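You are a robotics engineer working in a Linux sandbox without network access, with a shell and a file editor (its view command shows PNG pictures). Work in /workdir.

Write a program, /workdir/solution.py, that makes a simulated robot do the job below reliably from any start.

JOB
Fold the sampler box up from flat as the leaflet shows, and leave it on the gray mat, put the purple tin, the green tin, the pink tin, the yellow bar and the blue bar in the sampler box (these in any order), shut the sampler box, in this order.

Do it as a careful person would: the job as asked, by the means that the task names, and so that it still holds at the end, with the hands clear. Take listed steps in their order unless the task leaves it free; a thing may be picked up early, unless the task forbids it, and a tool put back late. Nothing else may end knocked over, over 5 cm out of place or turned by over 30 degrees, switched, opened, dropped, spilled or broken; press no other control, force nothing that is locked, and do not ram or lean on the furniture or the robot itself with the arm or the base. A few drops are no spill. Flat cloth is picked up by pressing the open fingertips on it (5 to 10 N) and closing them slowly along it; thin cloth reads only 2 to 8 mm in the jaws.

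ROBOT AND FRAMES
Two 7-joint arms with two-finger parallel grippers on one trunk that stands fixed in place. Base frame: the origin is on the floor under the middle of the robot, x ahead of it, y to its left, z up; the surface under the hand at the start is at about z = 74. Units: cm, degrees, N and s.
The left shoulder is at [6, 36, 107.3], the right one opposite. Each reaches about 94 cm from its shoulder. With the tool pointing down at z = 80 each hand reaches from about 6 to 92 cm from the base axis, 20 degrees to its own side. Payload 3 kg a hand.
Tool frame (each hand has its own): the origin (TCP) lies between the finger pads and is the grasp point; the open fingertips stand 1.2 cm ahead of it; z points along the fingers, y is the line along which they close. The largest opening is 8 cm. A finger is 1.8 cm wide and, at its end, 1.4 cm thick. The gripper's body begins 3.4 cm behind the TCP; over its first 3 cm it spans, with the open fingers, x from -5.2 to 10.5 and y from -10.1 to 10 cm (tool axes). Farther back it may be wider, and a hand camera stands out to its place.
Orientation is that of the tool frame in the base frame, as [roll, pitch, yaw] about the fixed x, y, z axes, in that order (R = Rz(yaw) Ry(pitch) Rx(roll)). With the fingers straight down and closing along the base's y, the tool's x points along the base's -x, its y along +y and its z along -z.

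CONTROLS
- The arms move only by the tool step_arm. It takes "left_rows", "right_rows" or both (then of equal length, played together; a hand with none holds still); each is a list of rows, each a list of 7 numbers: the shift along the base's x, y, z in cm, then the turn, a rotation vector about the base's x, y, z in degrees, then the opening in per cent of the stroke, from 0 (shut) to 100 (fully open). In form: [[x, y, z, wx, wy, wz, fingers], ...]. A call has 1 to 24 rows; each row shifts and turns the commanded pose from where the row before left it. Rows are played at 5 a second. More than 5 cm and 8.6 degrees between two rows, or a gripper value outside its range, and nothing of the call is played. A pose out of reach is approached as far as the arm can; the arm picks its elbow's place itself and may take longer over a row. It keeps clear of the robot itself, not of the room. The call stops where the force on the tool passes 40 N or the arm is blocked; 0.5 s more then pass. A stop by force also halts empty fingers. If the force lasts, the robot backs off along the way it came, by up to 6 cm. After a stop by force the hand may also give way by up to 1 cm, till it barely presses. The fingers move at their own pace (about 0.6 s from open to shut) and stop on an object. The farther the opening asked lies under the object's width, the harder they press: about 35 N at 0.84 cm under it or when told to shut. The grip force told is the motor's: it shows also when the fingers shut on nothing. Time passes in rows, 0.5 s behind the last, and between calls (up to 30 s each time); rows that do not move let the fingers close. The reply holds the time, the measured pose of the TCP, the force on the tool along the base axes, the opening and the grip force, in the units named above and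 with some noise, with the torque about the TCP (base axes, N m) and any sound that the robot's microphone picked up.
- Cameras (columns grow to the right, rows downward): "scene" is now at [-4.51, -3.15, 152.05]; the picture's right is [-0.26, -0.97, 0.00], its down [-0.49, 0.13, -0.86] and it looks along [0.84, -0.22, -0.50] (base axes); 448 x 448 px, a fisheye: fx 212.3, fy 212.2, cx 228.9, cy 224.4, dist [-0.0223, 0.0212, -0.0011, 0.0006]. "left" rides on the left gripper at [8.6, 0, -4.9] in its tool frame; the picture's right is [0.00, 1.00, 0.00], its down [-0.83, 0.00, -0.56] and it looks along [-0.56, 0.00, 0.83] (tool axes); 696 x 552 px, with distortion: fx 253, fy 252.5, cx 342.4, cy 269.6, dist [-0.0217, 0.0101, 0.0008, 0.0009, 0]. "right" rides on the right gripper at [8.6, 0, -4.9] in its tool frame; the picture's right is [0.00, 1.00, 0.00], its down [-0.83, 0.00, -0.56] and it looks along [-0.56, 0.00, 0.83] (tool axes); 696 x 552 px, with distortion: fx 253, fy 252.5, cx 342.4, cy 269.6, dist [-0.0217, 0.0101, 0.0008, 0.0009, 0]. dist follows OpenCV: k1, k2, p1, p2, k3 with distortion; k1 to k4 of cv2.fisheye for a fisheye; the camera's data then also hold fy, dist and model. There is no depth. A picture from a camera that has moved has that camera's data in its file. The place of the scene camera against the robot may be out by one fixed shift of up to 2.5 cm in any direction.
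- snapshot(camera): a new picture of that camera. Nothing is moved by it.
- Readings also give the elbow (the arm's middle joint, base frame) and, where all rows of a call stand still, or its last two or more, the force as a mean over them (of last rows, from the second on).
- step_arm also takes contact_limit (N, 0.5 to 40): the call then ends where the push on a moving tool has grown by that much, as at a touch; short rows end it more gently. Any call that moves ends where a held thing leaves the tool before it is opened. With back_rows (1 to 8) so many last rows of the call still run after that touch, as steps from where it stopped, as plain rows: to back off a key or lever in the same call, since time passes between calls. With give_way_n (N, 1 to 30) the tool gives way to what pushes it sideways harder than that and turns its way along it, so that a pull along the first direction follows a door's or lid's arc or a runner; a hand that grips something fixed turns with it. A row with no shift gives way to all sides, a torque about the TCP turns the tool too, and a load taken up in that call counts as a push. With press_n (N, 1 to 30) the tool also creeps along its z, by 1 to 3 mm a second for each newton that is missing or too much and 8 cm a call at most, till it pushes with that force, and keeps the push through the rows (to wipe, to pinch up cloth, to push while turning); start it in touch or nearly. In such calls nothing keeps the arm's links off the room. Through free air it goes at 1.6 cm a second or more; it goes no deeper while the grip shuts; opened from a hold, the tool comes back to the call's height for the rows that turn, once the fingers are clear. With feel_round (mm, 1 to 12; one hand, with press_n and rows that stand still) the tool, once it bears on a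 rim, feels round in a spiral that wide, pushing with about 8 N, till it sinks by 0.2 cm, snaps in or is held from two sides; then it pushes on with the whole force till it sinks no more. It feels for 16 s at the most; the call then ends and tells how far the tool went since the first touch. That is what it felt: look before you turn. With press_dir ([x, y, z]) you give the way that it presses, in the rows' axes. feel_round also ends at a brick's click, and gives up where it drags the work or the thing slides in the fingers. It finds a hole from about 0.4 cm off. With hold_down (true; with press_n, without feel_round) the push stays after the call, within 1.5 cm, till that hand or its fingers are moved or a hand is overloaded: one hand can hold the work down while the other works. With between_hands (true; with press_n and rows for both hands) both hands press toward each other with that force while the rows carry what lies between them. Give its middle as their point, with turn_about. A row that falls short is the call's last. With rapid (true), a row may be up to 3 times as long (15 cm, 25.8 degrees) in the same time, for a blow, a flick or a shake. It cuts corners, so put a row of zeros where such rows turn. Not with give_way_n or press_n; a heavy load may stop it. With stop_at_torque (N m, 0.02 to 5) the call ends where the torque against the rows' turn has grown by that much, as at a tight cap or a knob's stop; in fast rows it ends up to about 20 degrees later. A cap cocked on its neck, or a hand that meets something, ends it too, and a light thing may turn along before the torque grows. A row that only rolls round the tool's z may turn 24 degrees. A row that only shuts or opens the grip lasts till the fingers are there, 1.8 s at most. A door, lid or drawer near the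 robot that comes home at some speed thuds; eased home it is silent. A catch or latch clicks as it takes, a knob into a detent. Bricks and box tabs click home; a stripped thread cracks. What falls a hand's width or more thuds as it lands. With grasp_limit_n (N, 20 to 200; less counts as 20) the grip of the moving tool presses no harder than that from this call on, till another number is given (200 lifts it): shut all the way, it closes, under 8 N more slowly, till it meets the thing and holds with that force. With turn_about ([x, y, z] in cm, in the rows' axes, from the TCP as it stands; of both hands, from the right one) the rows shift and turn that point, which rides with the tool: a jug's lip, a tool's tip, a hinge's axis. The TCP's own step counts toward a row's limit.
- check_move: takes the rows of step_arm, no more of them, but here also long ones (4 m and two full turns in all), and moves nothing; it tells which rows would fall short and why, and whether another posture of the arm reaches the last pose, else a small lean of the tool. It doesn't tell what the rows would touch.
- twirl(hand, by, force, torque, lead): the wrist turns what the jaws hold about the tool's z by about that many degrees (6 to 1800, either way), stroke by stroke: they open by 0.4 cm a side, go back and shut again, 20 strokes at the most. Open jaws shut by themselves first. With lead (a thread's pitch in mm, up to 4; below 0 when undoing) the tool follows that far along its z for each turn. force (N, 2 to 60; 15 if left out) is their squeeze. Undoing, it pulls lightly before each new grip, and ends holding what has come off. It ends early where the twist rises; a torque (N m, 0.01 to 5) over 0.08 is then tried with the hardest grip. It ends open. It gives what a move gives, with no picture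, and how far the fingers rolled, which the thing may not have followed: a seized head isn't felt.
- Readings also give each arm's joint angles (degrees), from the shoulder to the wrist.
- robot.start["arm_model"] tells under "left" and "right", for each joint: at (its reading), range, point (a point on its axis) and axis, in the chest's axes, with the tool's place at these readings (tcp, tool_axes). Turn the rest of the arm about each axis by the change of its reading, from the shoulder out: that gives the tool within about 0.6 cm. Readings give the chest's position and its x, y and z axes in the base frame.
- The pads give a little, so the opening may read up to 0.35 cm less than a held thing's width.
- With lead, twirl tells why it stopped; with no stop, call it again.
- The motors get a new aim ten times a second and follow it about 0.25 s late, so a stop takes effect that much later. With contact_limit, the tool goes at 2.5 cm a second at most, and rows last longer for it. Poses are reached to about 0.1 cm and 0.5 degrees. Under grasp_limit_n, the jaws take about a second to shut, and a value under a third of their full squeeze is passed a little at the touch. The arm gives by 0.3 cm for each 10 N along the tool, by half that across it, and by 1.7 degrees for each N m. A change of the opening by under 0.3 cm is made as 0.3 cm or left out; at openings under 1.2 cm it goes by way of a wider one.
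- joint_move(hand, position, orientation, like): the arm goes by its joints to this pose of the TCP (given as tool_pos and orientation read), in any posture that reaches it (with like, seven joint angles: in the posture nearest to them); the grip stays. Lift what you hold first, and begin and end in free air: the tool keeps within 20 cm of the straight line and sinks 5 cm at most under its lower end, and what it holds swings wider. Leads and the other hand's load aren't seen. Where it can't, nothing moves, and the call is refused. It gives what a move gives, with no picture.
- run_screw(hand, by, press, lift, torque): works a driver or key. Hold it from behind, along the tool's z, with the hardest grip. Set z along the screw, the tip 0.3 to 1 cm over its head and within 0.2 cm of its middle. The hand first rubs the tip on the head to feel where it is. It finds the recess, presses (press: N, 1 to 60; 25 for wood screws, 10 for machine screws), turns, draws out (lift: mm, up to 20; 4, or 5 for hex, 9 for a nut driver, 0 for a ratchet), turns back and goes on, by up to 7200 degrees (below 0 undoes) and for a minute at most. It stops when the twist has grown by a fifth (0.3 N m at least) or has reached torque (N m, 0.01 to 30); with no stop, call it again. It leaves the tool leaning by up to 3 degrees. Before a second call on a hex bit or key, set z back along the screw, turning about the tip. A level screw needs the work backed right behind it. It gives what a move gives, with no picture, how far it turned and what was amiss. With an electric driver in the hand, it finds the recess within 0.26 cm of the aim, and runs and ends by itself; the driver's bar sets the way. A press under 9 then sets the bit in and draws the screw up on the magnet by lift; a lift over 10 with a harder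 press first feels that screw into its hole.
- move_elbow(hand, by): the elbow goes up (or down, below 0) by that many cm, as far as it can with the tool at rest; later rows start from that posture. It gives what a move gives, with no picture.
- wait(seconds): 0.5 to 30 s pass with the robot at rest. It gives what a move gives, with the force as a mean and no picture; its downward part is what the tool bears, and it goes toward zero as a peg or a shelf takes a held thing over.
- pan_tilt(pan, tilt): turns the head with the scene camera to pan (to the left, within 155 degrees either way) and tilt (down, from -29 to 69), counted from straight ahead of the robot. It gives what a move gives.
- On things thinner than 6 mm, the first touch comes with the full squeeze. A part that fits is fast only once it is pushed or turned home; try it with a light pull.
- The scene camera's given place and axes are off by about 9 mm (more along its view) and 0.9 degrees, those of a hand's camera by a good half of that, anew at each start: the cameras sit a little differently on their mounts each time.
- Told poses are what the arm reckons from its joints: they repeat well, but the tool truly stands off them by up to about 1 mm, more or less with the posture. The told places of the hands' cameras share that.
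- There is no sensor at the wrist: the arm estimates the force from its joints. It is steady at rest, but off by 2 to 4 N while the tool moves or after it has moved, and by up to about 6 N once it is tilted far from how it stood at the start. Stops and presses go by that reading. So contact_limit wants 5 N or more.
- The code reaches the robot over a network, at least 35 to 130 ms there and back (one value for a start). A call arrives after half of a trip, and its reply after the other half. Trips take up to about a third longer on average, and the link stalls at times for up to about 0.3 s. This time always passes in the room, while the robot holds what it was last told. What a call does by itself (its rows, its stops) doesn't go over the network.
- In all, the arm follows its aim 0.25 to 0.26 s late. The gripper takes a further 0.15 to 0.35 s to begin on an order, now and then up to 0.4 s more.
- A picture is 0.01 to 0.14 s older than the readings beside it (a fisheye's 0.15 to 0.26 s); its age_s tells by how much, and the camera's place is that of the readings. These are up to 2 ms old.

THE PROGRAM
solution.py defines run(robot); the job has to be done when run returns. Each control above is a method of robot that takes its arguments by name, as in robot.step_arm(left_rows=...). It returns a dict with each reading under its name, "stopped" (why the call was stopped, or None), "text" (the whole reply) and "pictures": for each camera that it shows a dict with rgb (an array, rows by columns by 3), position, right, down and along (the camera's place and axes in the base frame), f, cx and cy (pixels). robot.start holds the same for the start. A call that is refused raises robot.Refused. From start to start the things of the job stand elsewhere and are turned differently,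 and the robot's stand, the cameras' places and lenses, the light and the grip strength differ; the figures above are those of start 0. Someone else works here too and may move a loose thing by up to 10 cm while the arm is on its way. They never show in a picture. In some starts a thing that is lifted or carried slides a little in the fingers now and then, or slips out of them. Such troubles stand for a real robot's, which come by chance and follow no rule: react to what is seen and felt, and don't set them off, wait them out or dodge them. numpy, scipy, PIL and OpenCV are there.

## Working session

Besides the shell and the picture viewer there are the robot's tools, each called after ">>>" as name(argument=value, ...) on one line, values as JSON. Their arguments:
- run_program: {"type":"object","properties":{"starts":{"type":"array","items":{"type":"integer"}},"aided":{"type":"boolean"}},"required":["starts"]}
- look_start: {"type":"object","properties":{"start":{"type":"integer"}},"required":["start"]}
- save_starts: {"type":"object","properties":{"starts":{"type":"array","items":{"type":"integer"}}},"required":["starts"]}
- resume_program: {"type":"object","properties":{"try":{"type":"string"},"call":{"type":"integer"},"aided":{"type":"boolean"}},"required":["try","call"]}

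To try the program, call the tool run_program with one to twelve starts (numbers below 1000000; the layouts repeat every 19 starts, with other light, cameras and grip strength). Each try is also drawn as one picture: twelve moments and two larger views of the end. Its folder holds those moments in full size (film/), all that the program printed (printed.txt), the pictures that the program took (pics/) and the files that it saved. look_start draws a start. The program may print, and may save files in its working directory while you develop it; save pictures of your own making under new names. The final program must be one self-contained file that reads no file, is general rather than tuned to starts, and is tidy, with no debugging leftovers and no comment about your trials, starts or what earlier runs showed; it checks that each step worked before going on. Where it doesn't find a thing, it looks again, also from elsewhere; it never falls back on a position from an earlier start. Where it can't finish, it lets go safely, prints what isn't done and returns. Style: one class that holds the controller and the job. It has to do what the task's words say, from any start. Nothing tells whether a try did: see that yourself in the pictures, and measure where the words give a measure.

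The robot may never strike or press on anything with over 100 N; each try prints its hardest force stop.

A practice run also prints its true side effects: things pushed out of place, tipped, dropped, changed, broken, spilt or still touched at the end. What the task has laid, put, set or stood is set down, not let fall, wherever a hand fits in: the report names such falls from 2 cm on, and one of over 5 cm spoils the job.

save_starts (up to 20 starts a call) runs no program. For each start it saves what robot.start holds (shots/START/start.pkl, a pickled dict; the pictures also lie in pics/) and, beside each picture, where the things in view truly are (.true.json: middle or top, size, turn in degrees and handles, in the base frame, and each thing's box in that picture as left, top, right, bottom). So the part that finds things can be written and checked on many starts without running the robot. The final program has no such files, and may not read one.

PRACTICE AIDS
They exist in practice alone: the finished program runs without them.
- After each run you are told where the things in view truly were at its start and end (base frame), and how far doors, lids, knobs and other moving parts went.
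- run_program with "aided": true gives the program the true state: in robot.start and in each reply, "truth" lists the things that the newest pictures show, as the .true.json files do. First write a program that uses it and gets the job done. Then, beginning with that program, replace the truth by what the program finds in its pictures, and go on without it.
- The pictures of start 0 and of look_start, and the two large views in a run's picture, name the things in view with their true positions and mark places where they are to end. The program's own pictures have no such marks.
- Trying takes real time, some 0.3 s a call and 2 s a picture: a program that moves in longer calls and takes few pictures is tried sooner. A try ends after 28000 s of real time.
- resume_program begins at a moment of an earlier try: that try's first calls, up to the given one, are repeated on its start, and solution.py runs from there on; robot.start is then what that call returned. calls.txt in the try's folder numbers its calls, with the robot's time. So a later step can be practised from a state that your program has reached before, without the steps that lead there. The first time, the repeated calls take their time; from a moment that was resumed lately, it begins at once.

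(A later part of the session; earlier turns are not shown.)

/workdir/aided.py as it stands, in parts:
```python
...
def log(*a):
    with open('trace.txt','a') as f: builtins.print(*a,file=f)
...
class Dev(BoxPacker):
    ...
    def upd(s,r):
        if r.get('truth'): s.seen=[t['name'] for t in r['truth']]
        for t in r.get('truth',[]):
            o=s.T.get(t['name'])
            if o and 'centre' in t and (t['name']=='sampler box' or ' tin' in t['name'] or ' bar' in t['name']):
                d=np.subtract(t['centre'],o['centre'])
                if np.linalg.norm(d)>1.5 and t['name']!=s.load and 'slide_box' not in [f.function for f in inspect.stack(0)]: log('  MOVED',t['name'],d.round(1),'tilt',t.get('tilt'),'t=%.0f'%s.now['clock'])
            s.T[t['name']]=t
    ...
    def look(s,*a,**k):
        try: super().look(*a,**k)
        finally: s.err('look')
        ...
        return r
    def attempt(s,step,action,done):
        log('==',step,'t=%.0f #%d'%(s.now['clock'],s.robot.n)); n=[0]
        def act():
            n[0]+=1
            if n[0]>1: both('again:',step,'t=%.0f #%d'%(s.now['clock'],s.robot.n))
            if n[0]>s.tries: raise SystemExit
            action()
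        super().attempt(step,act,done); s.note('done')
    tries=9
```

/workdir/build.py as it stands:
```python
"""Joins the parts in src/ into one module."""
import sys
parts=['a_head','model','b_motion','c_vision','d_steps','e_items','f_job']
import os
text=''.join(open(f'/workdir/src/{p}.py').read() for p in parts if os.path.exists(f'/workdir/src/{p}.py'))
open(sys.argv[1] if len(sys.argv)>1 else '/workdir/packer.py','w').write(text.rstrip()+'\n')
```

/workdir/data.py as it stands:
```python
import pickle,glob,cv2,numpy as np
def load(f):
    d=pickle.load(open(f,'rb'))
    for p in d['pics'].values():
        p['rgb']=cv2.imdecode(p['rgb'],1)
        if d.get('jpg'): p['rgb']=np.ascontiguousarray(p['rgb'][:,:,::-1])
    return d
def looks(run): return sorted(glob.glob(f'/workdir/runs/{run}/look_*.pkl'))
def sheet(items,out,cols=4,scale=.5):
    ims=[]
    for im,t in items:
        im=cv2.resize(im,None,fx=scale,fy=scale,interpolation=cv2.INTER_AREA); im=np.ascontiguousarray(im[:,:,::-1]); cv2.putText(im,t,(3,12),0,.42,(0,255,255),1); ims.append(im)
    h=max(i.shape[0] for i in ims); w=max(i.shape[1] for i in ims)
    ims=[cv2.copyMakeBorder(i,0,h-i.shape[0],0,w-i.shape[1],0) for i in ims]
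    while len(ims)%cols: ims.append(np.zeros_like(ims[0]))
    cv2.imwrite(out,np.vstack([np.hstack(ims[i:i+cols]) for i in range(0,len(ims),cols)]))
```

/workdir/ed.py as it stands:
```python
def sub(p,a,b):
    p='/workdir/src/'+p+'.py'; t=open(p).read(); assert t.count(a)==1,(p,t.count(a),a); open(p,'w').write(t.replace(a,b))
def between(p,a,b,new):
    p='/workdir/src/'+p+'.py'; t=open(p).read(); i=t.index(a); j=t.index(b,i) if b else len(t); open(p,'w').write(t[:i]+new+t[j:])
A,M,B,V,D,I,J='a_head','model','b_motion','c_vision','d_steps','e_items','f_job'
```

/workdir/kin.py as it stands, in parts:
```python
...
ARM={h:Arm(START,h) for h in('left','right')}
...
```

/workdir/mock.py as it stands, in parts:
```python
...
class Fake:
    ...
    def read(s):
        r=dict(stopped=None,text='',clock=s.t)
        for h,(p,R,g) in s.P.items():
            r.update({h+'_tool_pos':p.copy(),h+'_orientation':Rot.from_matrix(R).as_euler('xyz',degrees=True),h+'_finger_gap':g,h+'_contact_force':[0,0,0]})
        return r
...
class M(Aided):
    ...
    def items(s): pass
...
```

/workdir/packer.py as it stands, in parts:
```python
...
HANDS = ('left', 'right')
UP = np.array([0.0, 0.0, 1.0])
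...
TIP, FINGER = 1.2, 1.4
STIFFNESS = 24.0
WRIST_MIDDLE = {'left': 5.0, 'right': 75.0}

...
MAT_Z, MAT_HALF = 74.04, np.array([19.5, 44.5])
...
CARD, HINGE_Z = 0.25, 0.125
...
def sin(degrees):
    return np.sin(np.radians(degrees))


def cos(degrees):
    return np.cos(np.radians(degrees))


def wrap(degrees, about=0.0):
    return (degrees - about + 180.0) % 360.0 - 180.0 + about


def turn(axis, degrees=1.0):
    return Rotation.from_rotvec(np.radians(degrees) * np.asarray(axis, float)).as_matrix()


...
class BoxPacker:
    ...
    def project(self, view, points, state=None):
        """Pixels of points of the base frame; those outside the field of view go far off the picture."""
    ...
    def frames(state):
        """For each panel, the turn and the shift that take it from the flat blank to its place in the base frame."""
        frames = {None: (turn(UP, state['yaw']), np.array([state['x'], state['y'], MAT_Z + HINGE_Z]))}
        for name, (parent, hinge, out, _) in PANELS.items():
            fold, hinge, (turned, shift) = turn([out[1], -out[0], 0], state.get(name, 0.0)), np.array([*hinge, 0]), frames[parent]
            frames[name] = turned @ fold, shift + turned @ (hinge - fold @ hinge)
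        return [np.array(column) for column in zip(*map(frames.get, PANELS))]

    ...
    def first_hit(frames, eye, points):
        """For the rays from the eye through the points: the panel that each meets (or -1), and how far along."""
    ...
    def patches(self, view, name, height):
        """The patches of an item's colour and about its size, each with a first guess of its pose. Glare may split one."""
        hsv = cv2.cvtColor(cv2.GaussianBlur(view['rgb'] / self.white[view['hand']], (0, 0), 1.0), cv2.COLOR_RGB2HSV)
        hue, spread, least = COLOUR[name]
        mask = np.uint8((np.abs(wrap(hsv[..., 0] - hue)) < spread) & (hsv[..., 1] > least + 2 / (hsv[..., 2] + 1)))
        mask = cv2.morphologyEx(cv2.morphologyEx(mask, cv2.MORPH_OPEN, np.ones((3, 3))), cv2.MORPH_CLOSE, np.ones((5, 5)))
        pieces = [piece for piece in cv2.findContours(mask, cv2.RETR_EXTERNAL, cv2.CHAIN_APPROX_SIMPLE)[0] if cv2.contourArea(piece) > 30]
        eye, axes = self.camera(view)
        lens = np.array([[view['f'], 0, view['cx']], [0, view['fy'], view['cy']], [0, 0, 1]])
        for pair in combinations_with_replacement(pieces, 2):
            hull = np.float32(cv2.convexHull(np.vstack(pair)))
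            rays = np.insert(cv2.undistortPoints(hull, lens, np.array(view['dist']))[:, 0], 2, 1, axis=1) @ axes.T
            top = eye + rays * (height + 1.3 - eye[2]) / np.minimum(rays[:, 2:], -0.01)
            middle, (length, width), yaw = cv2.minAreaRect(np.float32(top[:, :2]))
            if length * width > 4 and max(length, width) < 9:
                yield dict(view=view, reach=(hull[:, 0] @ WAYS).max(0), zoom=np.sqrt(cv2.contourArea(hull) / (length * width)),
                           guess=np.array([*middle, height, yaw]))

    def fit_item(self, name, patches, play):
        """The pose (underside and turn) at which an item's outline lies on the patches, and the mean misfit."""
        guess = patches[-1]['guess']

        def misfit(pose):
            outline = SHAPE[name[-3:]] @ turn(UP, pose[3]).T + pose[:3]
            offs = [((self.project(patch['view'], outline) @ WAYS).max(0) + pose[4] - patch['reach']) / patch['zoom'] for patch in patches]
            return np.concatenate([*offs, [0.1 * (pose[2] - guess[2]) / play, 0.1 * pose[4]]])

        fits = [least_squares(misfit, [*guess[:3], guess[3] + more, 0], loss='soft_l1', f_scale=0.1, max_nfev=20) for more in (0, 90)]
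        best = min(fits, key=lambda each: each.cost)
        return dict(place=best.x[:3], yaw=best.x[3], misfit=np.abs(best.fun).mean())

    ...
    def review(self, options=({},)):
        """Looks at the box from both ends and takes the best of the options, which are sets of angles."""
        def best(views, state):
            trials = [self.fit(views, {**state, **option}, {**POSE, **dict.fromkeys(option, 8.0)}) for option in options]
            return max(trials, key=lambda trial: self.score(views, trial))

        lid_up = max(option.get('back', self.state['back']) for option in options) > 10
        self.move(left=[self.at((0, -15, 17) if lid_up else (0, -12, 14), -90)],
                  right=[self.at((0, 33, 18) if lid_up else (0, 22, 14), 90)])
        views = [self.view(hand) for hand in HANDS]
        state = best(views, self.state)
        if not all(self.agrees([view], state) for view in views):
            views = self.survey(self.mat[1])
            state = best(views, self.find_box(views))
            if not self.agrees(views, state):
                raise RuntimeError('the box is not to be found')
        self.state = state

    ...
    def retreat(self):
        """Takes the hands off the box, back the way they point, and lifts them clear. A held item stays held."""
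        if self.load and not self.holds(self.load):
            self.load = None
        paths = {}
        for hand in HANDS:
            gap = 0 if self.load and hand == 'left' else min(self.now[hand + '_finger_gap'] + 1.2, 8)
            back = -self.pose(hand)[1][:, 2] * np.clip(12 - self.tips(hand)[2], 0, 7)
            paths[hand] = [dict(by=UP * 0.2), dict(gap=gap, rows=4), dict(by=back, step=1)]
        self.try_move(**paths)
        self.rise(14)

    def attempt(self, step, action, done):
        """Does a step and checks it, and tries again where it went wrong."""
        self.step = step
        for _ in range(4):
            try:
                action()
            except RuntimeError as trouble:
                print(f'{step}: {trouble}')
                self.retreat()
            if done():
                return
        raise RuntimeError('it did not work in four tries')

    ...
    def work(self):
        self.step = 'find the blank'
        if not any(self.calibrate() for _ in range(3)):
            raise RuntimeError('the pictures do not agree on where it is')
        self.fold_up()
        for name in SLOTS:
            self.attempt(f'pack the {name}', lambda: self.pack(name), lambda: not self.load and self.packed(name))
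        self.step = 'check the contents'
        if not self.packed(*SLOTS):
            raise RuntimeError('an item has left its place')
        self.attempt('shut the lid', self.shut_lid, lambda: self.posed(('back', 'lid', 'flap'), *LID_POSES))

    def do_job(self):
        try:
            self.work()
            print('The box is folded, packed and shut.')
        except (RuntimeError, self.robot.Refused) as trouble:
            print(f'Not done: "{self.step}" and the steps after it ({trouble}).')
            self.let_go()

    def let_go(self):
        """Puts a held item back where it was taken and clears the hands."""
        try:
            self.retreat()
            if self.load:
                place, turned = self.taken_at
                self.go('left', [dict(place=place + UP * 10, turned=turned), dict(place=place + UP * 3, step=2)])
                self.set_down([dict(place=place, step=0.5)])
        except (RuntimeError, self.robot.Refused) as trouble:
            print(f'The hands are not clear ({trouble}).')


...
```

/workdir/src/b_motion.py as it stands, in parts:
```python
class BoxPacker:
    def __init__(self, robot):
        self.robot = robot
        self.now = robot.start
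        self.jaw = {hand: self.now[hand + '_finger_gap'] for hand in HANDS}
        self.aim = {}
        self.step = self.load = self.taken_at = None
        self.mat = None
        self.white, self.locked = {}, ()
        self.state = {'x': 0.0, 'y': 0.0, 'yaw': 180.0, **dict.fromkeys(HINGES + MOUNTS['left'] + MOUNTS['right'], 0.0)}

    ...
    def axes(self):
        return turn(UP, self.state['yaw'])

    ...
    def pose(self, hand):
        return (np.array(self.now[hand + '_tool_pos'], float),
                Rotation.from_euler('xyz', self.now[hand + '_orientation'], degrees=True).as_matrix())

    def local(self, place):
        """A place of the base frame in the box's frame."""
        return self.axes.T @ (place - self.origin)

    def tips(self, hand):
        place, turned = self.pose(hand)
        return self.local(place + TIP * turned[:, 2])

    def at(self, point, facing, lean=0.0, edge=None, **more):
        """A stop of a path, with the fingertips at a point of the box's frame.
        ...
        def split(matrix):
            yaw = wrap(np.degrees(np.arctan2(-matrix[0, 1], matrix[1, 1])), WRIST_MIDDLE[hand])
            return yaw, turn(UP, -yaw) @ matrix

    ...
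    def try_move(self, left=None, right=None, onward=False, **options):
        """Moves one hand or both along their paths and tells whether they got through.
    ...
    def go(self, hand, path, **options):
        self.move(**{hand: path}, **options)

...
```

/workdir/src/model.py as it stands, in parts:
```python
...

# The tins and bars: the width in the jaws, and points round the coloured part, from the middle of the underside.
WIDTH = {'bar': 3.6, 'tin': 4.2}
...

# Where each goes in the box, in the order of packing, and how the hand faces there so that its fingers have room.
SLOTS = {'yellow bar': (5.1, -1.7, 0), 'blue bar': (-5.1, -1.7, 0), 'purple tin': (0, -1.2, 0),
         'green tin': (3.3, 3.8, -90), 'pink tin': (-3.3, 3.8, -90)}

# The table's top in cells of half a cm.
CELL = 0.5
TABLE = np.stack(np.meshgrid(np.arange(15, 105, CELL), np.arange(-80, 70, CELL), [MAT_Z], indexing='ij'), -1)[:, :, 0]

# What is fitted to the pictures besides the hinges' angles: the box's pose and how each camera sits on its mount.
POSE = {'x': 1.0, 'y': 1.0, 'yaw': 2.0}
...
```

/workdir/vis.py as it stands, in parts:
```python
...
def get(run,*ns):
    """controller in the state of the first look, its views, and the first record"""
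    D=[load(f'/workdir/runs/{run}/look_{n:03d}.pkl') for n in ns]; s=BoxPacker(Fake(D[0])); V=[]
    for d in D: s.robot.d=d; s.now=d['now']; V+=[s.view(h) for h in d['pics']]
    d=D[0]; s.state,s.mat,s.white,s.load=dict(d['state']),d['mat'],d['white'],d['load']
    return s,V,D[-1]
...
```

View /workdir/runs/055_start23/film.png

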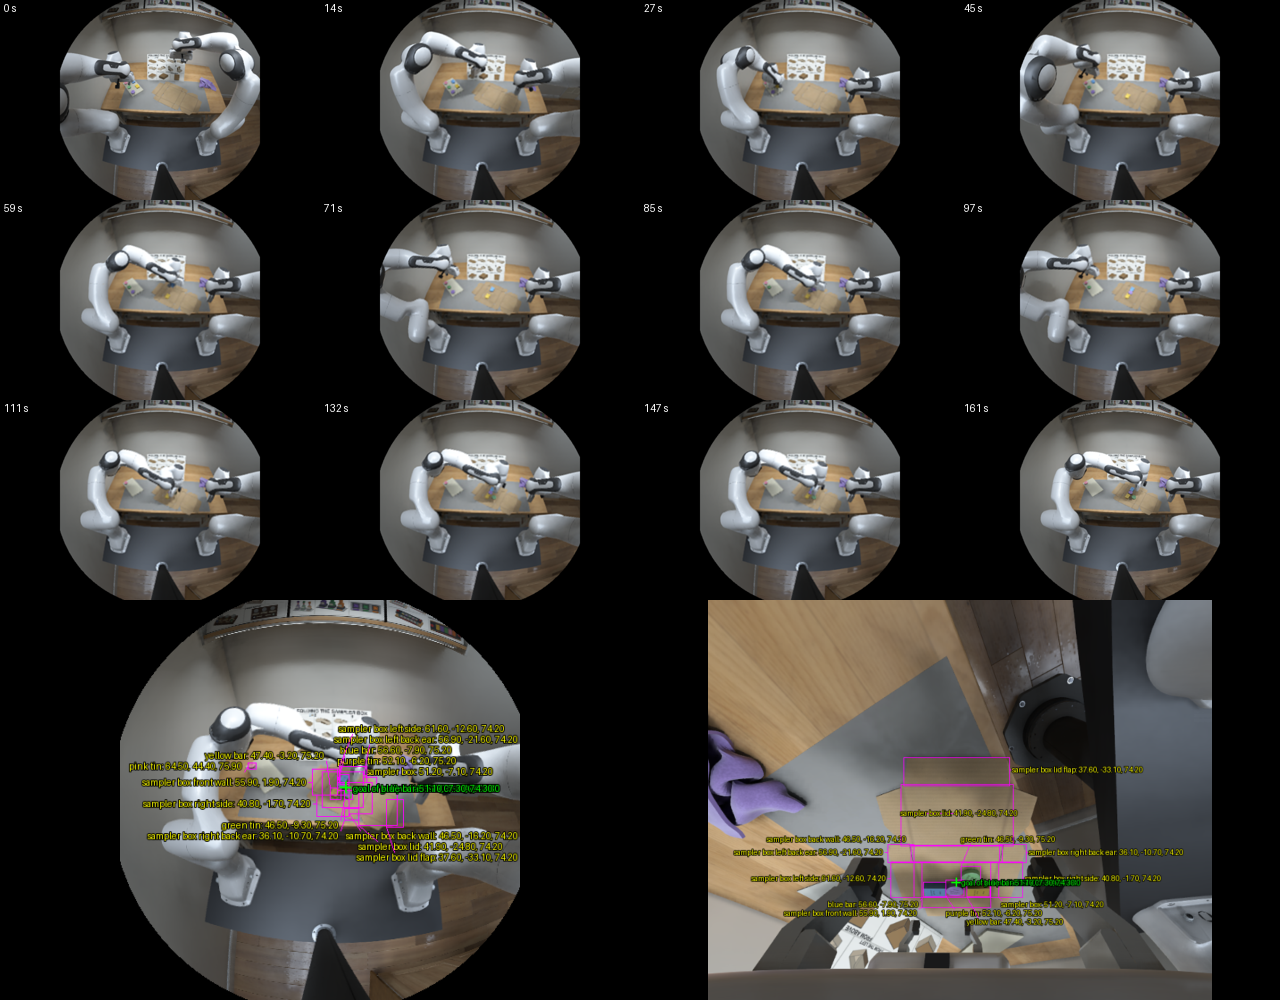

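```bash
cd /workdir && cat kin.py; python3 - <<'E'
from data import *
for n in (9,16,23,30,37,38,39,45,46,52):
    d=load(f'runs/055_start23/look_{n:03d}.pkl'); w=d['now']; print(n,d['tag'],np.round(w['left_tool_pos'],0),np.round(w['left_orientation'][2]),'elbow',np.round(w['left_elbow']),np.round(w['left_joint angles']))
E
sed -n '92,96p;107,109p' runs/055_start23/calls.txt | cut -c1-220
```

```text
import numpy as np, pickle
from scipy.spatial.transform import Rotation as Rot
def rot(a,t):
    K=np.array([[0,-a[2],a[1]],[a[2],0,-a[0]],[-a[1],a[0],0]]); return np.eye(3)+np.sin(t)*K+(1-np.cos(t))*K@K
class Arm:
    def __init__(s,start,h):
        m=start['arm_model'][h]; c=np.array(start['chest position'])
        s.q0=np.array(m['at']); s.rng=np.array(m['range']); s.pt=np.array(m['point'])+c
        s.ax=np.array(m['axis']); s.ax/=np.linalg.norm(s.ax,axis=1)[:,None]; s.tcp=np.array(m['tcp'])+c; s.R0=np.array(m['tool_axes']).T
    def fk(s,q):
        R=np.eye(3); t=np.zeros(3); P=[];A=[]
        for i in range(7):
            p=R@s.pt[i]+t; a=R@s.ax[i]; P.append(p); A.append(a)
            Q=rot(a,np.radians(q[i]-s.q0[i])); R=Q@R; t=Q@(t-p)+p
        return R@s.tcp+t,R@s.R0,np.array(P),np.array(A)
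    def ik(s,p,R,q,it=100,mid=0.0):
        q=np.array(q,float); c=s.rng.mean(1); w=(s.rng[:,1]-s.rng[:,0])/2
        for k in range(it):
            p0,R0,P,A=s.fk(q); e=np.r_[p-p0,20*Rot.from_matrix(R@R0.T).as_rotvec()]
            J=np.vstack([np.cross(A,p0-P).T,20*A.T])
            Ji=J.T@np.linalg.inv(J@J.T+1.0*np.eye(6)); d=Ji@e
            if mid and k<it-10: u=(q-c)/w; d+=(np.eye(7)-np.linalg.pinv(J)@J)@(-mid*u**5/(w/100))
            d*=min(1,0.2/np.abs(d).max()+1e-12); q=np.clip(q+np.degrees(d),s.rng[:,0],s.rng[:,1])
            if not mid and np.linalg.norm(e)<0.02: break
        return q,np.linalg.norm(e)
    def margin(s,q): return np.minimum(q-s.rng[:,0],s.rng[:,1]-q)
START=pickle.load(open('/workdir/shots/0/start.pkl','rb'))
ARM={h:Arm(START,h) for h in('left','right')}
if __name__=='__main__':
    np.set_printoptions(precision=2,suppress=True)
    for h,q in(('left',[22.3, 51.2, 11.5, 93.9, 30.4, 28.7, 86.6]),('right',[16.1, 37.6, 4.4, 73.9, 8.6, 100.7, 19.4])):
        p,R,P,A=ARM[h].fk(q); print(p,Rot.from_matrix(R).as_euler('xyz',degrees=True),P[3],ARM[h].rng.T)
9 pack the yellow bar/act/pack/pick/find_item [50. 29. 99.] 152.0 elbow [  8.  34. 140.] [ -9. -12.  18. 144.   5.  48. -23.]
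16 pack the blue bar/act/pack/pick/find_item [50. 29. 99.] 153.0 elbow [  7.  30. 139.] [-35. -16.  44. 144.  15.  48. -29.]
23 pack the purple tin/act/pack/pick/find_item [50. 29. 99.] 153.0 elbow [ 11.  50. 137.] [-103.   29.  113.  142.  -32.   54.    6.]
30 pack the green tin/act/pack/pick/find_item [50. 29. 99.] 153.0 elbow [ 11.  52. 135.] [-100.   33.  110.  142.  -38.   56.   10.]
37 pack the pink tin/act/pack/pick/find_item [50. 29. 99.] 153.0 elbow [ 12.  54. 134.] [-97.  37. 108. 141. -42.  60.  13.]
38 pack the pink tin/act/pack/pick [62. 40. 84.] 152.0 elbow [ 24.  56. 126.] [-63.  46.  60. 120. -55.  50.   3.]
39 pack the pink tin/packed [ 48. -13.  86.] 62.0 elbow [ 35.  31. 120.] [ -5.  59.  66. 101. -61.  64. -35.]
45 pack the pink tin/act/pack/pick/find_item [50. 29. 99.] 153.0 elbow [ 12.  54. 134.] [-96.  38. 108. 141. -42.  61.  13.]
46 pack the pink tin/packed [ 48. -13.  86.] 62.0 elbow [ 36.  31. 120.] [ -6.  62.  68. 101. -64.  66. -34.]
52 pack the pink tin/act/pack/pick/find_item [50. 29. 99.] 152.0 elbow [ 13.  56. 132.] [-93.  42. 106. 141. -46.  63.  16.]
92 123.0 s step_arm
93 123.1 s snapshot
94 124.9 s step_arm
95 127.6 s step_arm
96 128.3 s step_arm
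107 137.0 s snapshot
108 139.3 s step_arm
109 141.8 s step_arm
```

```bash
cd /workdir && python3 - <<'E'
from data import *
for run in ['054_start19']+[f'055_start{n}' for n in (30,21,22,24,25,26,27)]:
    o=[]
    for f in looks(run):
        d=pickle.load(open(f,'rb')); w=d['now']
        if run.startswith('054'):
            if 'review' in d['tag'] and 'left' in d['pics'] or 'find_item' in d['tag']: print(f[-7:-4],d['tag'][:22].ljust(22),np.int32(w['left_elbow']),np.int32(w['left_joint angles']),np.int32(w['right_elbow']),np.int32(w['right_joint angles']))
        elif 'find_item' in d['tag']: o.append(int(w['left_elbow'][1]))
    if o: print(run,o,'max',max(pickle.load(open(f,'rb'))['now']['left_elbow'][1] for f in looks(run)))
from kin import ARM
print(ARM['left'].rng.T)
E
```

```text
009 fold the near side/ben [ 16  20 133] [ 71  23 -37 122  21  41 -48] [ 26 -37 132] [-12  24  21 114 -13  43 -94]
026 fold the near side/ben [ 17  18 132] [ 69  26 -31 115  19  43 -59] [ 18 -36 137] [ -4   8   5 138  -1  33 -93]
031 fold the far side/bent [ 17  18 132] [ 68  26 -31 114  19  43 -60] [ 18 -37 137] [-21   9  21 137  -6  34 -89]
036 fold the far front ear [ 21  22 132] [ 44  23  -6 114   3  41 -50] [ 18 -37 137] [-21   9  21 137  -5  33 -88]
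041 fold the far back ear/ [ 21  22 132] [ 45  23  -7 114   4  42 -50] [ 19 -38 137] [-23  10  23 136  -7  34 -88]
046 fold the near front ea [ 21  22 132] [ 44  23  -6 114   4  41 -50] [ 19 -38 137] [-22   9  21 136  -6  33 -89]
051 fold the near back ear [ 20  22 132] [ 46  24  -8 113   5  42 -52] [ 19 -39 137] [-34  11  34 136 -11  35 -85]
057 fold the front/posed/r [ 21  22 132] [ 46  24  -8 113   4  42 -50] [ 19 -40 136] [-42  12  41 136 -14  35 -83]
061 fold the near wing/ben [ 20  21 132] [ 48  24 -10 112   6  43 -52] [ 19 -41 136] [-44  13  42 136 -15  35 -82]
065 fold the far wing/bent [ 20  20 132] [ 53  25 -15 112   9  42 -53] [ 19 -41 136] [-44  14  43 134 -16  36 -82]
069 fold the flap/bent/rev [ 19  20 132] [ 56  26 -18 112  11  43 -55] [ 19 -41 136] [-45  13  44 135 -16  35 -82]
073 raise the back wall/po [ 18  22 134] [ 54  20 -19 116   9  44 -56] [ 17 -43 137] [-60  11  48 131 -13  41 -96]
075 pack the yellow bar/ac [ 17  29 137] [ 54  10 -38 120   8  52  15] [ 17 -43 137] [-60  11  48 131 -13  41 -96]
082 pack the blue bar/act/ [ 17  29 137] [ 56  10 -40 120   8  51  15] [ 17 -43 137] [-60  11  48 131 -13  41 -96]
089 pack the purple tin/ac [ 16  28 137] [ 62  11 -46 120  10  52  14] [ 17 -43 137] [-60  11  48 131 -12  41 -96]
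098 pack the green tin/act [ 16  28 137] [ 57  10 -41 120   9  51  15] [ 17 -43 137] [-59  11  48 131 -12  41 -96]
105 pack the pink tin/act/ [ 17  29 137] [ 53  10 -36 120   8  51  15] [ 17 -43 137] [-59  11  47 131 -12  41 -96]
118 shut the lid/posed/rev [ 19  24 134] [ 44  18  -9 117   4  44 -53] [ 17 -42 137] [-56  10  45 131 -11  42 -96]
122 shut the lid/posed/rev [ 20  24 134] [ 40  18  -4 116   2  44 -51] [ 17 -42 137] [-58  11  46 130 -12  42 -97]
055_start30 [33, 33, 33, 33, 33] max 36.4
055_start21 [35, 35, 35, 36, 36] max 42.51
055_start22 [37, 38, 40, 38, 38] max 40.22
055_start24 [22, 23, 24, 24, 25] max 36.02
055_start25 [34, 34, 34, 34, 34] max 40.69
055_start26 [25, 26, 26, 27, 28, 28, 29, 30] max 36.61
055_start27 [34, 34, 34, 33, 33] max 38.1
[[-164.  -99. -164.    6. -164.  -33. -209.]
 [ 164.   99.  164.  174.  164.  179.  119.]]
```

```bash
cd /workdir && python3 - <<'E'
from ed import *
between(M,"# The tins and bars:","WAYS =",'''# The tins and bars: the width in the jaws, and points of the coloured part, from the middle of the underside.
WIDTH, BAR_LENGTH = {'bar': 3.6, 'tin': 4.2}, 5.2
SHAPE = {'bar': np.array([(x, y, 0.9 + 0.73 * z) + 0.17 * axis * np.sign((x, y, z)) for axis in np.eye(3)
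                          for x, y, z in product(np.linspace(-2.43, 2.43, 4), (-1.63, 0, 1.63), (-1, 1))]),
         'tin': np.array([(r * cos(a), r * sin(a), z) for a in range(0, 360, 10) for r, z in ((2.13, 0.9), (2.13, 1.65), (2, 1.8))])}
''')
between(M,"# Where each goes","# The table's top in cells",'''# Where each goes in the box, in the order of packing, and how the hand faces there so that its fingers have room.
SLOTS = {'green tin': (3.3, 4.2, -90), 'pink tin': (-3.3, 4.2, -90), 'yellow bar': (5.3, -1.7, 0),
         'blue bar': (-5.3, -1.7, 0), 'purple tin': (0, -1.2, 0)}

# Points along the faces of the folded box's walls.
WALLS = np.array([point for part in np.linspace(-1, 1, 37) for face in (0, 1) for point in (
    (9 * part, -6.85 - 0.85 * face, 0), (9 * part, 7 + 0.4 * face, 0), (9 + 0.3 * face, 7.4 * part, 0), (-9 - 0.3 * face, 7.4 * part, 0))])

''')
sub(A,"STIFFNESS = 24.0\n","CAMERA_OUT, STIFFNESS = 8.6, 24.0\nSHOULDER = {'left': (6, 36), 'right': (6, -36)}\n")
sub(B,"self.step = self.load = self.taken_at = None","self.step = self.load = self.lost = None")
t=open('src/b_motion.py').read().rstrip('\n')+'''

    def lift_elbows(self):
        """Rows let an elbow drift outward, where the wall is; this brings it back over its arm."""
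        for hand, outward in zip(HANDS, (1, -1)):
            arm, elbow = (np.subtract(self.now[hand + part][:2], SHOULDER[hand]) for part in ('_tool_pos', '_elbow'))
            if outward * (arm[0] * elbow[1] - arm[1] * elbow[0]) > 8 * np.linalg.norm(arm):
                self.now = self.robot.move_elbow(hand=hand, by=20)

'''
open('src/b_motion.py','w').write(t)
sub(V,"""        views = [self.view(hand) for hand in HANDS]
        state = best(views, self.state)
""","""        self.lift_elbows()
        views = [self.view(hand) for hand in HANDS]
        state = best(views, self.state)
""")
sub(V,"""        pieces = [piece""","""        place, turned, gap = view['hands'][view['hand']]
        for side in (1, -1):
            pad = np.array(list(product((-1.2, 1.2), (side * (gap / 2 - 0.05), side * (gap / 2 + 1.6)), (-1.5, 1.4))))
            cv2.fillConvexPoly(mask, cv2.convexHull(np.int32(self.project(view, place + pad @ turned.T))), 0)
        pieces = [piece""")
sub(V,"return dict(place=best.x[:3], yaw=best.x[3], misfit=np.abs(best.fun).mean())","""return dict(place=best.x[:3], yaw=best.x[3], misfit=np.abs(best.fun).mean(),
                    points=SHAPE[name[-3:]] @ turn(UP, best.x[3]).T + best.x[:3])""")
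sub(B,"return self.axes.T @ (place - self.origin)","return (place - self.origin) @ self.axes")
E
cat > src/e_items.py <<'E'
    # ------------------------------------------------------------------ packing

    def find_item(self, name):
        """Looks for an item from high up, first where it was lost. Gives it and the points of the other items."""
        lookouts = [(self.mat + (x, y), facing) for x, y, facing in ((-10, 30, 0), (-6, -2, -90), (-6, 16, -45), (-8, 44, 0), (4, 26, 60))]
        for spot, facing in ([] if self.lost is None else [(self.lost, -90)]) + lookouts:
            self.go('left', [self.at(self.local([*spot, MAT_Z + 22]) - CAMERA_OUT * turn(UP, facing)[:, 0], facing, gap=8)])
            self.lift_elbows()
            view = self.view('left')
            seen = {each: self.spot([view], each, MAT_Z + 0.6, 0.1) for each in SLOTS}
            item = seen.pop(name)
            if item and item['misfit'] < 0.4:
                return item, np.vstack([np.zeros((0, 3))] + [other['points'] for other in seen.values() if other])
        raise RuntimeError(f'the {name} is not to be seen')

    def grip(self, name, item, others):
        """The facing and width at which to take an item, and how far the jaws may open.

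        The fingers need room beside other items and the box's walls, and the camera a free view.
        """
        place, across = self.local(item['place']), item['yaw'] - self.state['yaw']
        if name.endswith('bar'):
            options = [(wrap(across + more), BAR_LENGTH if more % 180 else WIDTH['bar']) for more in range(0, 360, 90)]
        else:
            options = [(facing, WIDTH['tin']) for facing in range(-90, 91, 15)]
        rated = []
        for facing, width in options:
            room = 1.4
            for points, thickness in ((self.local(others), FINGER), (WALLS, 2.7)):
                aside, along, _ = np.abs((points - place) @ turn(UP, facing)).T
                room = np.min(along[(aside < 1.2) & (along > width / 2 - 0.3)] - width / 2 - thickness, initial=room)
            eye = self.origin + self.axes @ (place + turn(UP, facing) @ (CAMERA_OUT, 0, 13))
            hidden = (self.first_hit(self.frames(self.state), eye, item['points'] + UP * 0.5)[1] < 1).mean()
            if room > 0.2 and abs(facing) < 110:
                worth = room - hidden - abs(facing) / 300 - 0.6 * (width - WIDTH[name[-3:]])
                rated.append((worth, facing, width, width + 2 * max(room - 0.2, 0.3)))
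        if not rated:
            self.lost = None
            raise RuntimeError(f'the fingers have no room beside the {name}')
        return max(rated)[1:]

    def holds(self):
        return abs(self.now['left_finger_gap'] - self.load['width']) < 0.5

    def pick(self, name):
        """Two close views give the item's place and the height that it lies at; then the left hand takes it."""
        item, others = self.find_item(name)
        for _ in range(3):
            (x, y, _), (facing, _, gap), views = self.local(item['place']), self.grip(name, item, others), []
            aside = 5 * turn(UP, facing)[:, 1]
            for point in ((x, y, 9) + aside * np.sign(aside @ ((0, -15, 0) - np.array([x, y, 0]))), (x, y, 7.5)):
                self.go('left', [self.at(point, facing, gap=gap)])
                views.append(self.view('left'))
            item = self.spot(views, name, MAT_Z + 0.6, 1.0) or self.spot(views[1:], name, MAT_Z + 0.6, 0.1)
            if not item:
                break
            if item['misfit'] < 0.2 and np.linalg.norm(self.local(item['place'])[:2] - (x, y)) < 2:
                return self.take(name, item, others)
        raise RuntimeError(f'the {name} was not where it had been seen')

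    def take(self, name, item, others):
        """Near the box the fingers go less deep, so that the gripper's body stays above the walls."""
        (x, y, floor), (facing, width, gap) = self.local(item['place']), self.grip(name, item, others)
        floor = np.clip(floor, 0, 2.1)
        z = max(floor + 0.5, 1.15 if np.linalg.norm(WALLS - (x, y, 0), axis=1).min() < 11.5 else 0)
        self.go('left', [self.at((x, y, 7), facing, gap=gap)])
        self.go('left', [self.at((x, y, z), facing, step=0.5)], contact_limit=12)
        self.go('left', [dict(gap=0, rows=7)], grasp_limit_n=20)
        self.load, self.lost = dict(name=name, width=width, below=z - floor, source=self.pose('left')), None
        if not self.holds():
            raise RuntimeError(f'the fingers missed the {name}')
        self.go('left', [self.at((x, y, 7 + self.load['below']), facing, step=2)])

    def set_down(self, path):
        """Lowers the held item along the path, as far as it goes freely, and lets go of it."""
        if not self.try_move(left=path, contact_limit=10):
            if not self.holds() or np.linalg.norm(self.pose('left')[0] - path[-1]['place']) > 1.2:
                raise RuntimeError(self.now['stopped'])
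        gap, self.load = self.load['width'] + 0.7, None
        self.go('left', [dict(gap=gap, rows=4), dict(by=UP * 8, step=2)])

    def pack(self, name):
        """Every item comes in over the middle of the front wall, goes down there, and on to its slot just above the floor.

        A bar that had to be taken lengthwise is put down there, to be taken anew.
        """
        if not self.load:
            self.pick(name)
        (x, y, facing), below, lengthwise = SLOTS[name], self.load['below'], self.load['width'] == BAR_LENGTH
        facing, low = -90 if lengthwise else facing, max(1.2, CARD + below + 0.25)
        stops = [(0.4 * x, -1.5, low)] + ([] if lengthwise else [(x, min(y, -0.5), low), (x, y, low)])
        outside = [(0.4 * x, -13)] if self.tips('left')[1] < -15 else []
        self.go('left', [self.at((*spot, 7 + below), facing) for spot in outside + [stops[0][:2]]])
        self.look('left')
        place, turned = self.pose('left')
        held = self.spot([self.view('left')], name, place[2] - TIP - below, 0.1)
        slid = (held['place'] - place) @ turned[:, 0] if held and held['misfit'] < 0.15 else 0.0
        shift = -turned[:, 0] @ self.axes * (slid if abs(slid) > 0.4 else 0.0)
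        self.go('left', [self.at(shift + (*stops[0][:2], 7 + below), facing)])
        self.set_down([self.at(shift + stop, facing, step=0.5) for stop in stops])
        if lengthwise:
            self.lost = self.pose('left')[0][:2]

    def packed(self, *names):
        """Whether these items lie on the box's floor, clear of where the lid's wings and flap come down."""
        missing = set(names)
        for x, y in ((0, 6), (2.5, 9), (-2.5, 3)):
            self.go('left', [self.at((x, y, 12), -90)])
            self.lift_elbows()
            self.look('left')
            view = self.view('left')
            for name in list(missing):
                item = self.spot([view], name, MAT_Z + CARD, 0.1)
                if item and item['misfit'] < 0.25 and (np.abs(self.local(item['points'])[:, :2] - (0, 0.5)) < (8.5, 6.8)).all():
                    missing.remove(name)
            if not missing:
                return True
        return False

E
python3 - <<'E'
from ed import *
sub(J,"""        if self.load and not self.holds(self.load):
            self.load = None
""","""        if self.load and not self.holds():
            self.load, self.lost = None, self.pose('left')[0][:2]
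""")
sub(J,"def attempt(self, step, action, done):","def attempt(self, step, action, done, tries=4):")
sub(J,"for _ in range(4):","for _ in range(tries):")
sub(J,"raise RuntimeError('it did not work in four tries')","raise RuntimeError(f'it did not work in {tries} tries')")
sub(J,"lambda: not self.load and self.packed(name))","lambda: not self.load and self.lost is None and self.packed(name), 8)")
sub(J,"place, turned = self.taken_at","place, turned = self.load['source']")
t=open('aided.py').read()
t=t.replace("t['name']!=s.load and","t['name']!=(s.load or {}).get('name') and").replace("def attempt(s,step,action,done):","def attempt(s,step,action,done,*a):").replace("super().attempt(step,act,done)","super().attempt(step,act,done,*a)").replace("if n[0]>s.tries:","if n[0]>s.tries and 'pack' not in step:")
t=t.replace("    tries=9","""    def lift_elbows(s):
        a=[s.now[h+'_elbow'] for h in HANDS]; n=s.robot.n; super().lift_elbows()
        if s.robot.n>n: log('  elbows',np.round(a),'->',np.round([s.now[h+'_elbow'] for h in HANDS]).ravel(),s.now['stopped'],s.now['text'][:150].replace('\\n',' '))
    def grip(s,*a):
        r=super().grip(*a); log('  grip',np.round(r,1)); return r
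    tries=9""")
open('aided.py','w').write(t)
E
python3 build.py && python3 - <<'E'
from vis import *
for run,n,name in(('054_start19',95,'purple tin'),('054_start19',102,'green tin'),('054_start19',109,'pink tin'),('054_start19',79,'yellow bar'),('055_start26',70,'pink tin'),('055_start26',52,'green tin'),('055_start26',27,'purple tin'),('055_start26',20,'blue bar')):
    s,V,d=get(run,n); t=d['T'][name]; s.load=None; p,R=s.pose('left'); r=s.spot(V,name,p[2]-TIP-.5,.1); print(name,'%.2f'%r['misfit'],((r['place']-t['centre']+[0,0,.9])@R).round(2))
s,V,d=get('054_start19',113); t=time.time()
I={n:s.spot(V,n,MAT_Z+CARD,.1) for n in SLOTS}; print(time.time()-t)
for n in I:
    try: print(n,s.local(I[n]['place']).round(1),s.grip(n,I[n],np.vstack([I[k]['points'] for k in I if k!=n])))
    except RuntimeError as e: print(e)
E
cat > solution.py <<'E'
import sys
sys.path.insert(0,'/workdir')
from aided import *
def run(robot):
    s=Dev(robot); s.tries=2
    try: s.do_job()
    except SystemExit: print('aborted')
E
cat > tr.sh <<'E'
#!/bin/bash
# short digest of a run's trace
for r in "$@"; do echo "-- $r"; grep -v "^floor\|^one\|^end\|^pinch\|^==\|^done\|  spot\|  grip\|^two\|^up \|^on \|^pads\|^shut \|^seat\|^creased\|^astride\|^in \|^29\|^back\|MOVED sampler box \[.*tilt 1" runs/$r/trace.txt | awk '/^  look|^  calib/{bad=0; for(i=1;i<=NF;i++){ if($i~/^[0-9]+:[01]\./){split($i,a,":"); if(a[2]<0.72)bad=1} if($i=="err"&&($(i+1)^2>.12||$(i+2)^2>.12||$(i+3)^2>1))bad=1 } if(!bad)next} /^  review/{for(i=2;i<=NF&&$i~/=/;i++)s=s" "$i; next} {print substr($0,1,175)} END{print s}'; done
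E
chmod +x tr.sh; ./tr.sh 054_start19 | tail -8
```

```text
purple tin 0.12 [-0.13  0.02  0.12]
green tin 0.14 [-0.1   0.13  0.16]
pink tin 0.15 [0.02 0.17 0.1 ]
yellow bar 0.03 [-0.11 -0.01  0.05]
pink tin 0.17 [0.04 0.14 0.1 ]
green tin 0.16 [-0.18  0.11  0.29]
purple tin 0.15 [-0.24  0.05  0.21]
blue bar 0.03 [-0.28  0.13  0.09]
0.16365289688110352
green tin [3.3 4.2 0.2] (-90, 4.2, np.float64(5.6285172388429245))
pink tin [-3.5  4.2  0.3] (-75, 4.2, np.float64(5.1291335440181385))
yellow bar [ 5.1 -1.9  0.3] (np.float64(0.019880556817810202), 3.6, 4.2)
blue bar [-5.  -1.7  0.2] (np.float64(0.3436071806295047), 3.6, np.float64(4.501882148796089))
purple tin [-0.3 -1.2  0.3] (0, 4.2, np.float64(5.556666909775753))
  at stop t=572 #365 q6=22| L -0.0 -4.5 8.5 F -0 -1 1 g3.5 | R 0.1 9.1 4.3 F 1 1 1 g8.0 | box 0.1 0.6 y0 BW=89 FL=89 LID=73
>> shut the lid: stopped in row 6 (left hand): the force on the tool changed by as much as was asked; the commanded pose now lies on the row's line, as far along as the tool g
>> again: shut the lid t=579 #370
  STOP t=595 #380 stopped in row 3 (right hand): the force on the tool passed its limit at 51 N (the readings are from after the stop); the commanded pose is now the me
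  at stop t=595 #380 q6=29| L 0.0 -19.3 14.1 F -1 0 -0 g3.5 | R -0.3 0.4 16.2 F 1 3 4 g0.3 | box 0.1 -1.1 y-0 nBE=89 BW=72 nW=98 LID=54 fW=99 fBE=89
>> shut the lid: stopped in row 3 (right hand): the force on the tool passed its limit at 51 N (the readings are from after the stop); the commanded pose is now the measured o
>> again: shut the lid t=601 #385
 nS=0 nS=79 fS=81 fFE=94 fBE=105 nFE=93 nBE=99 FW=88 WT=79 IW=97 nW=95 fW=98 FL=61 BW=31 LID=-1 BW=35 LID=52 FL=62 BW=34 LID=18 FL=62
```

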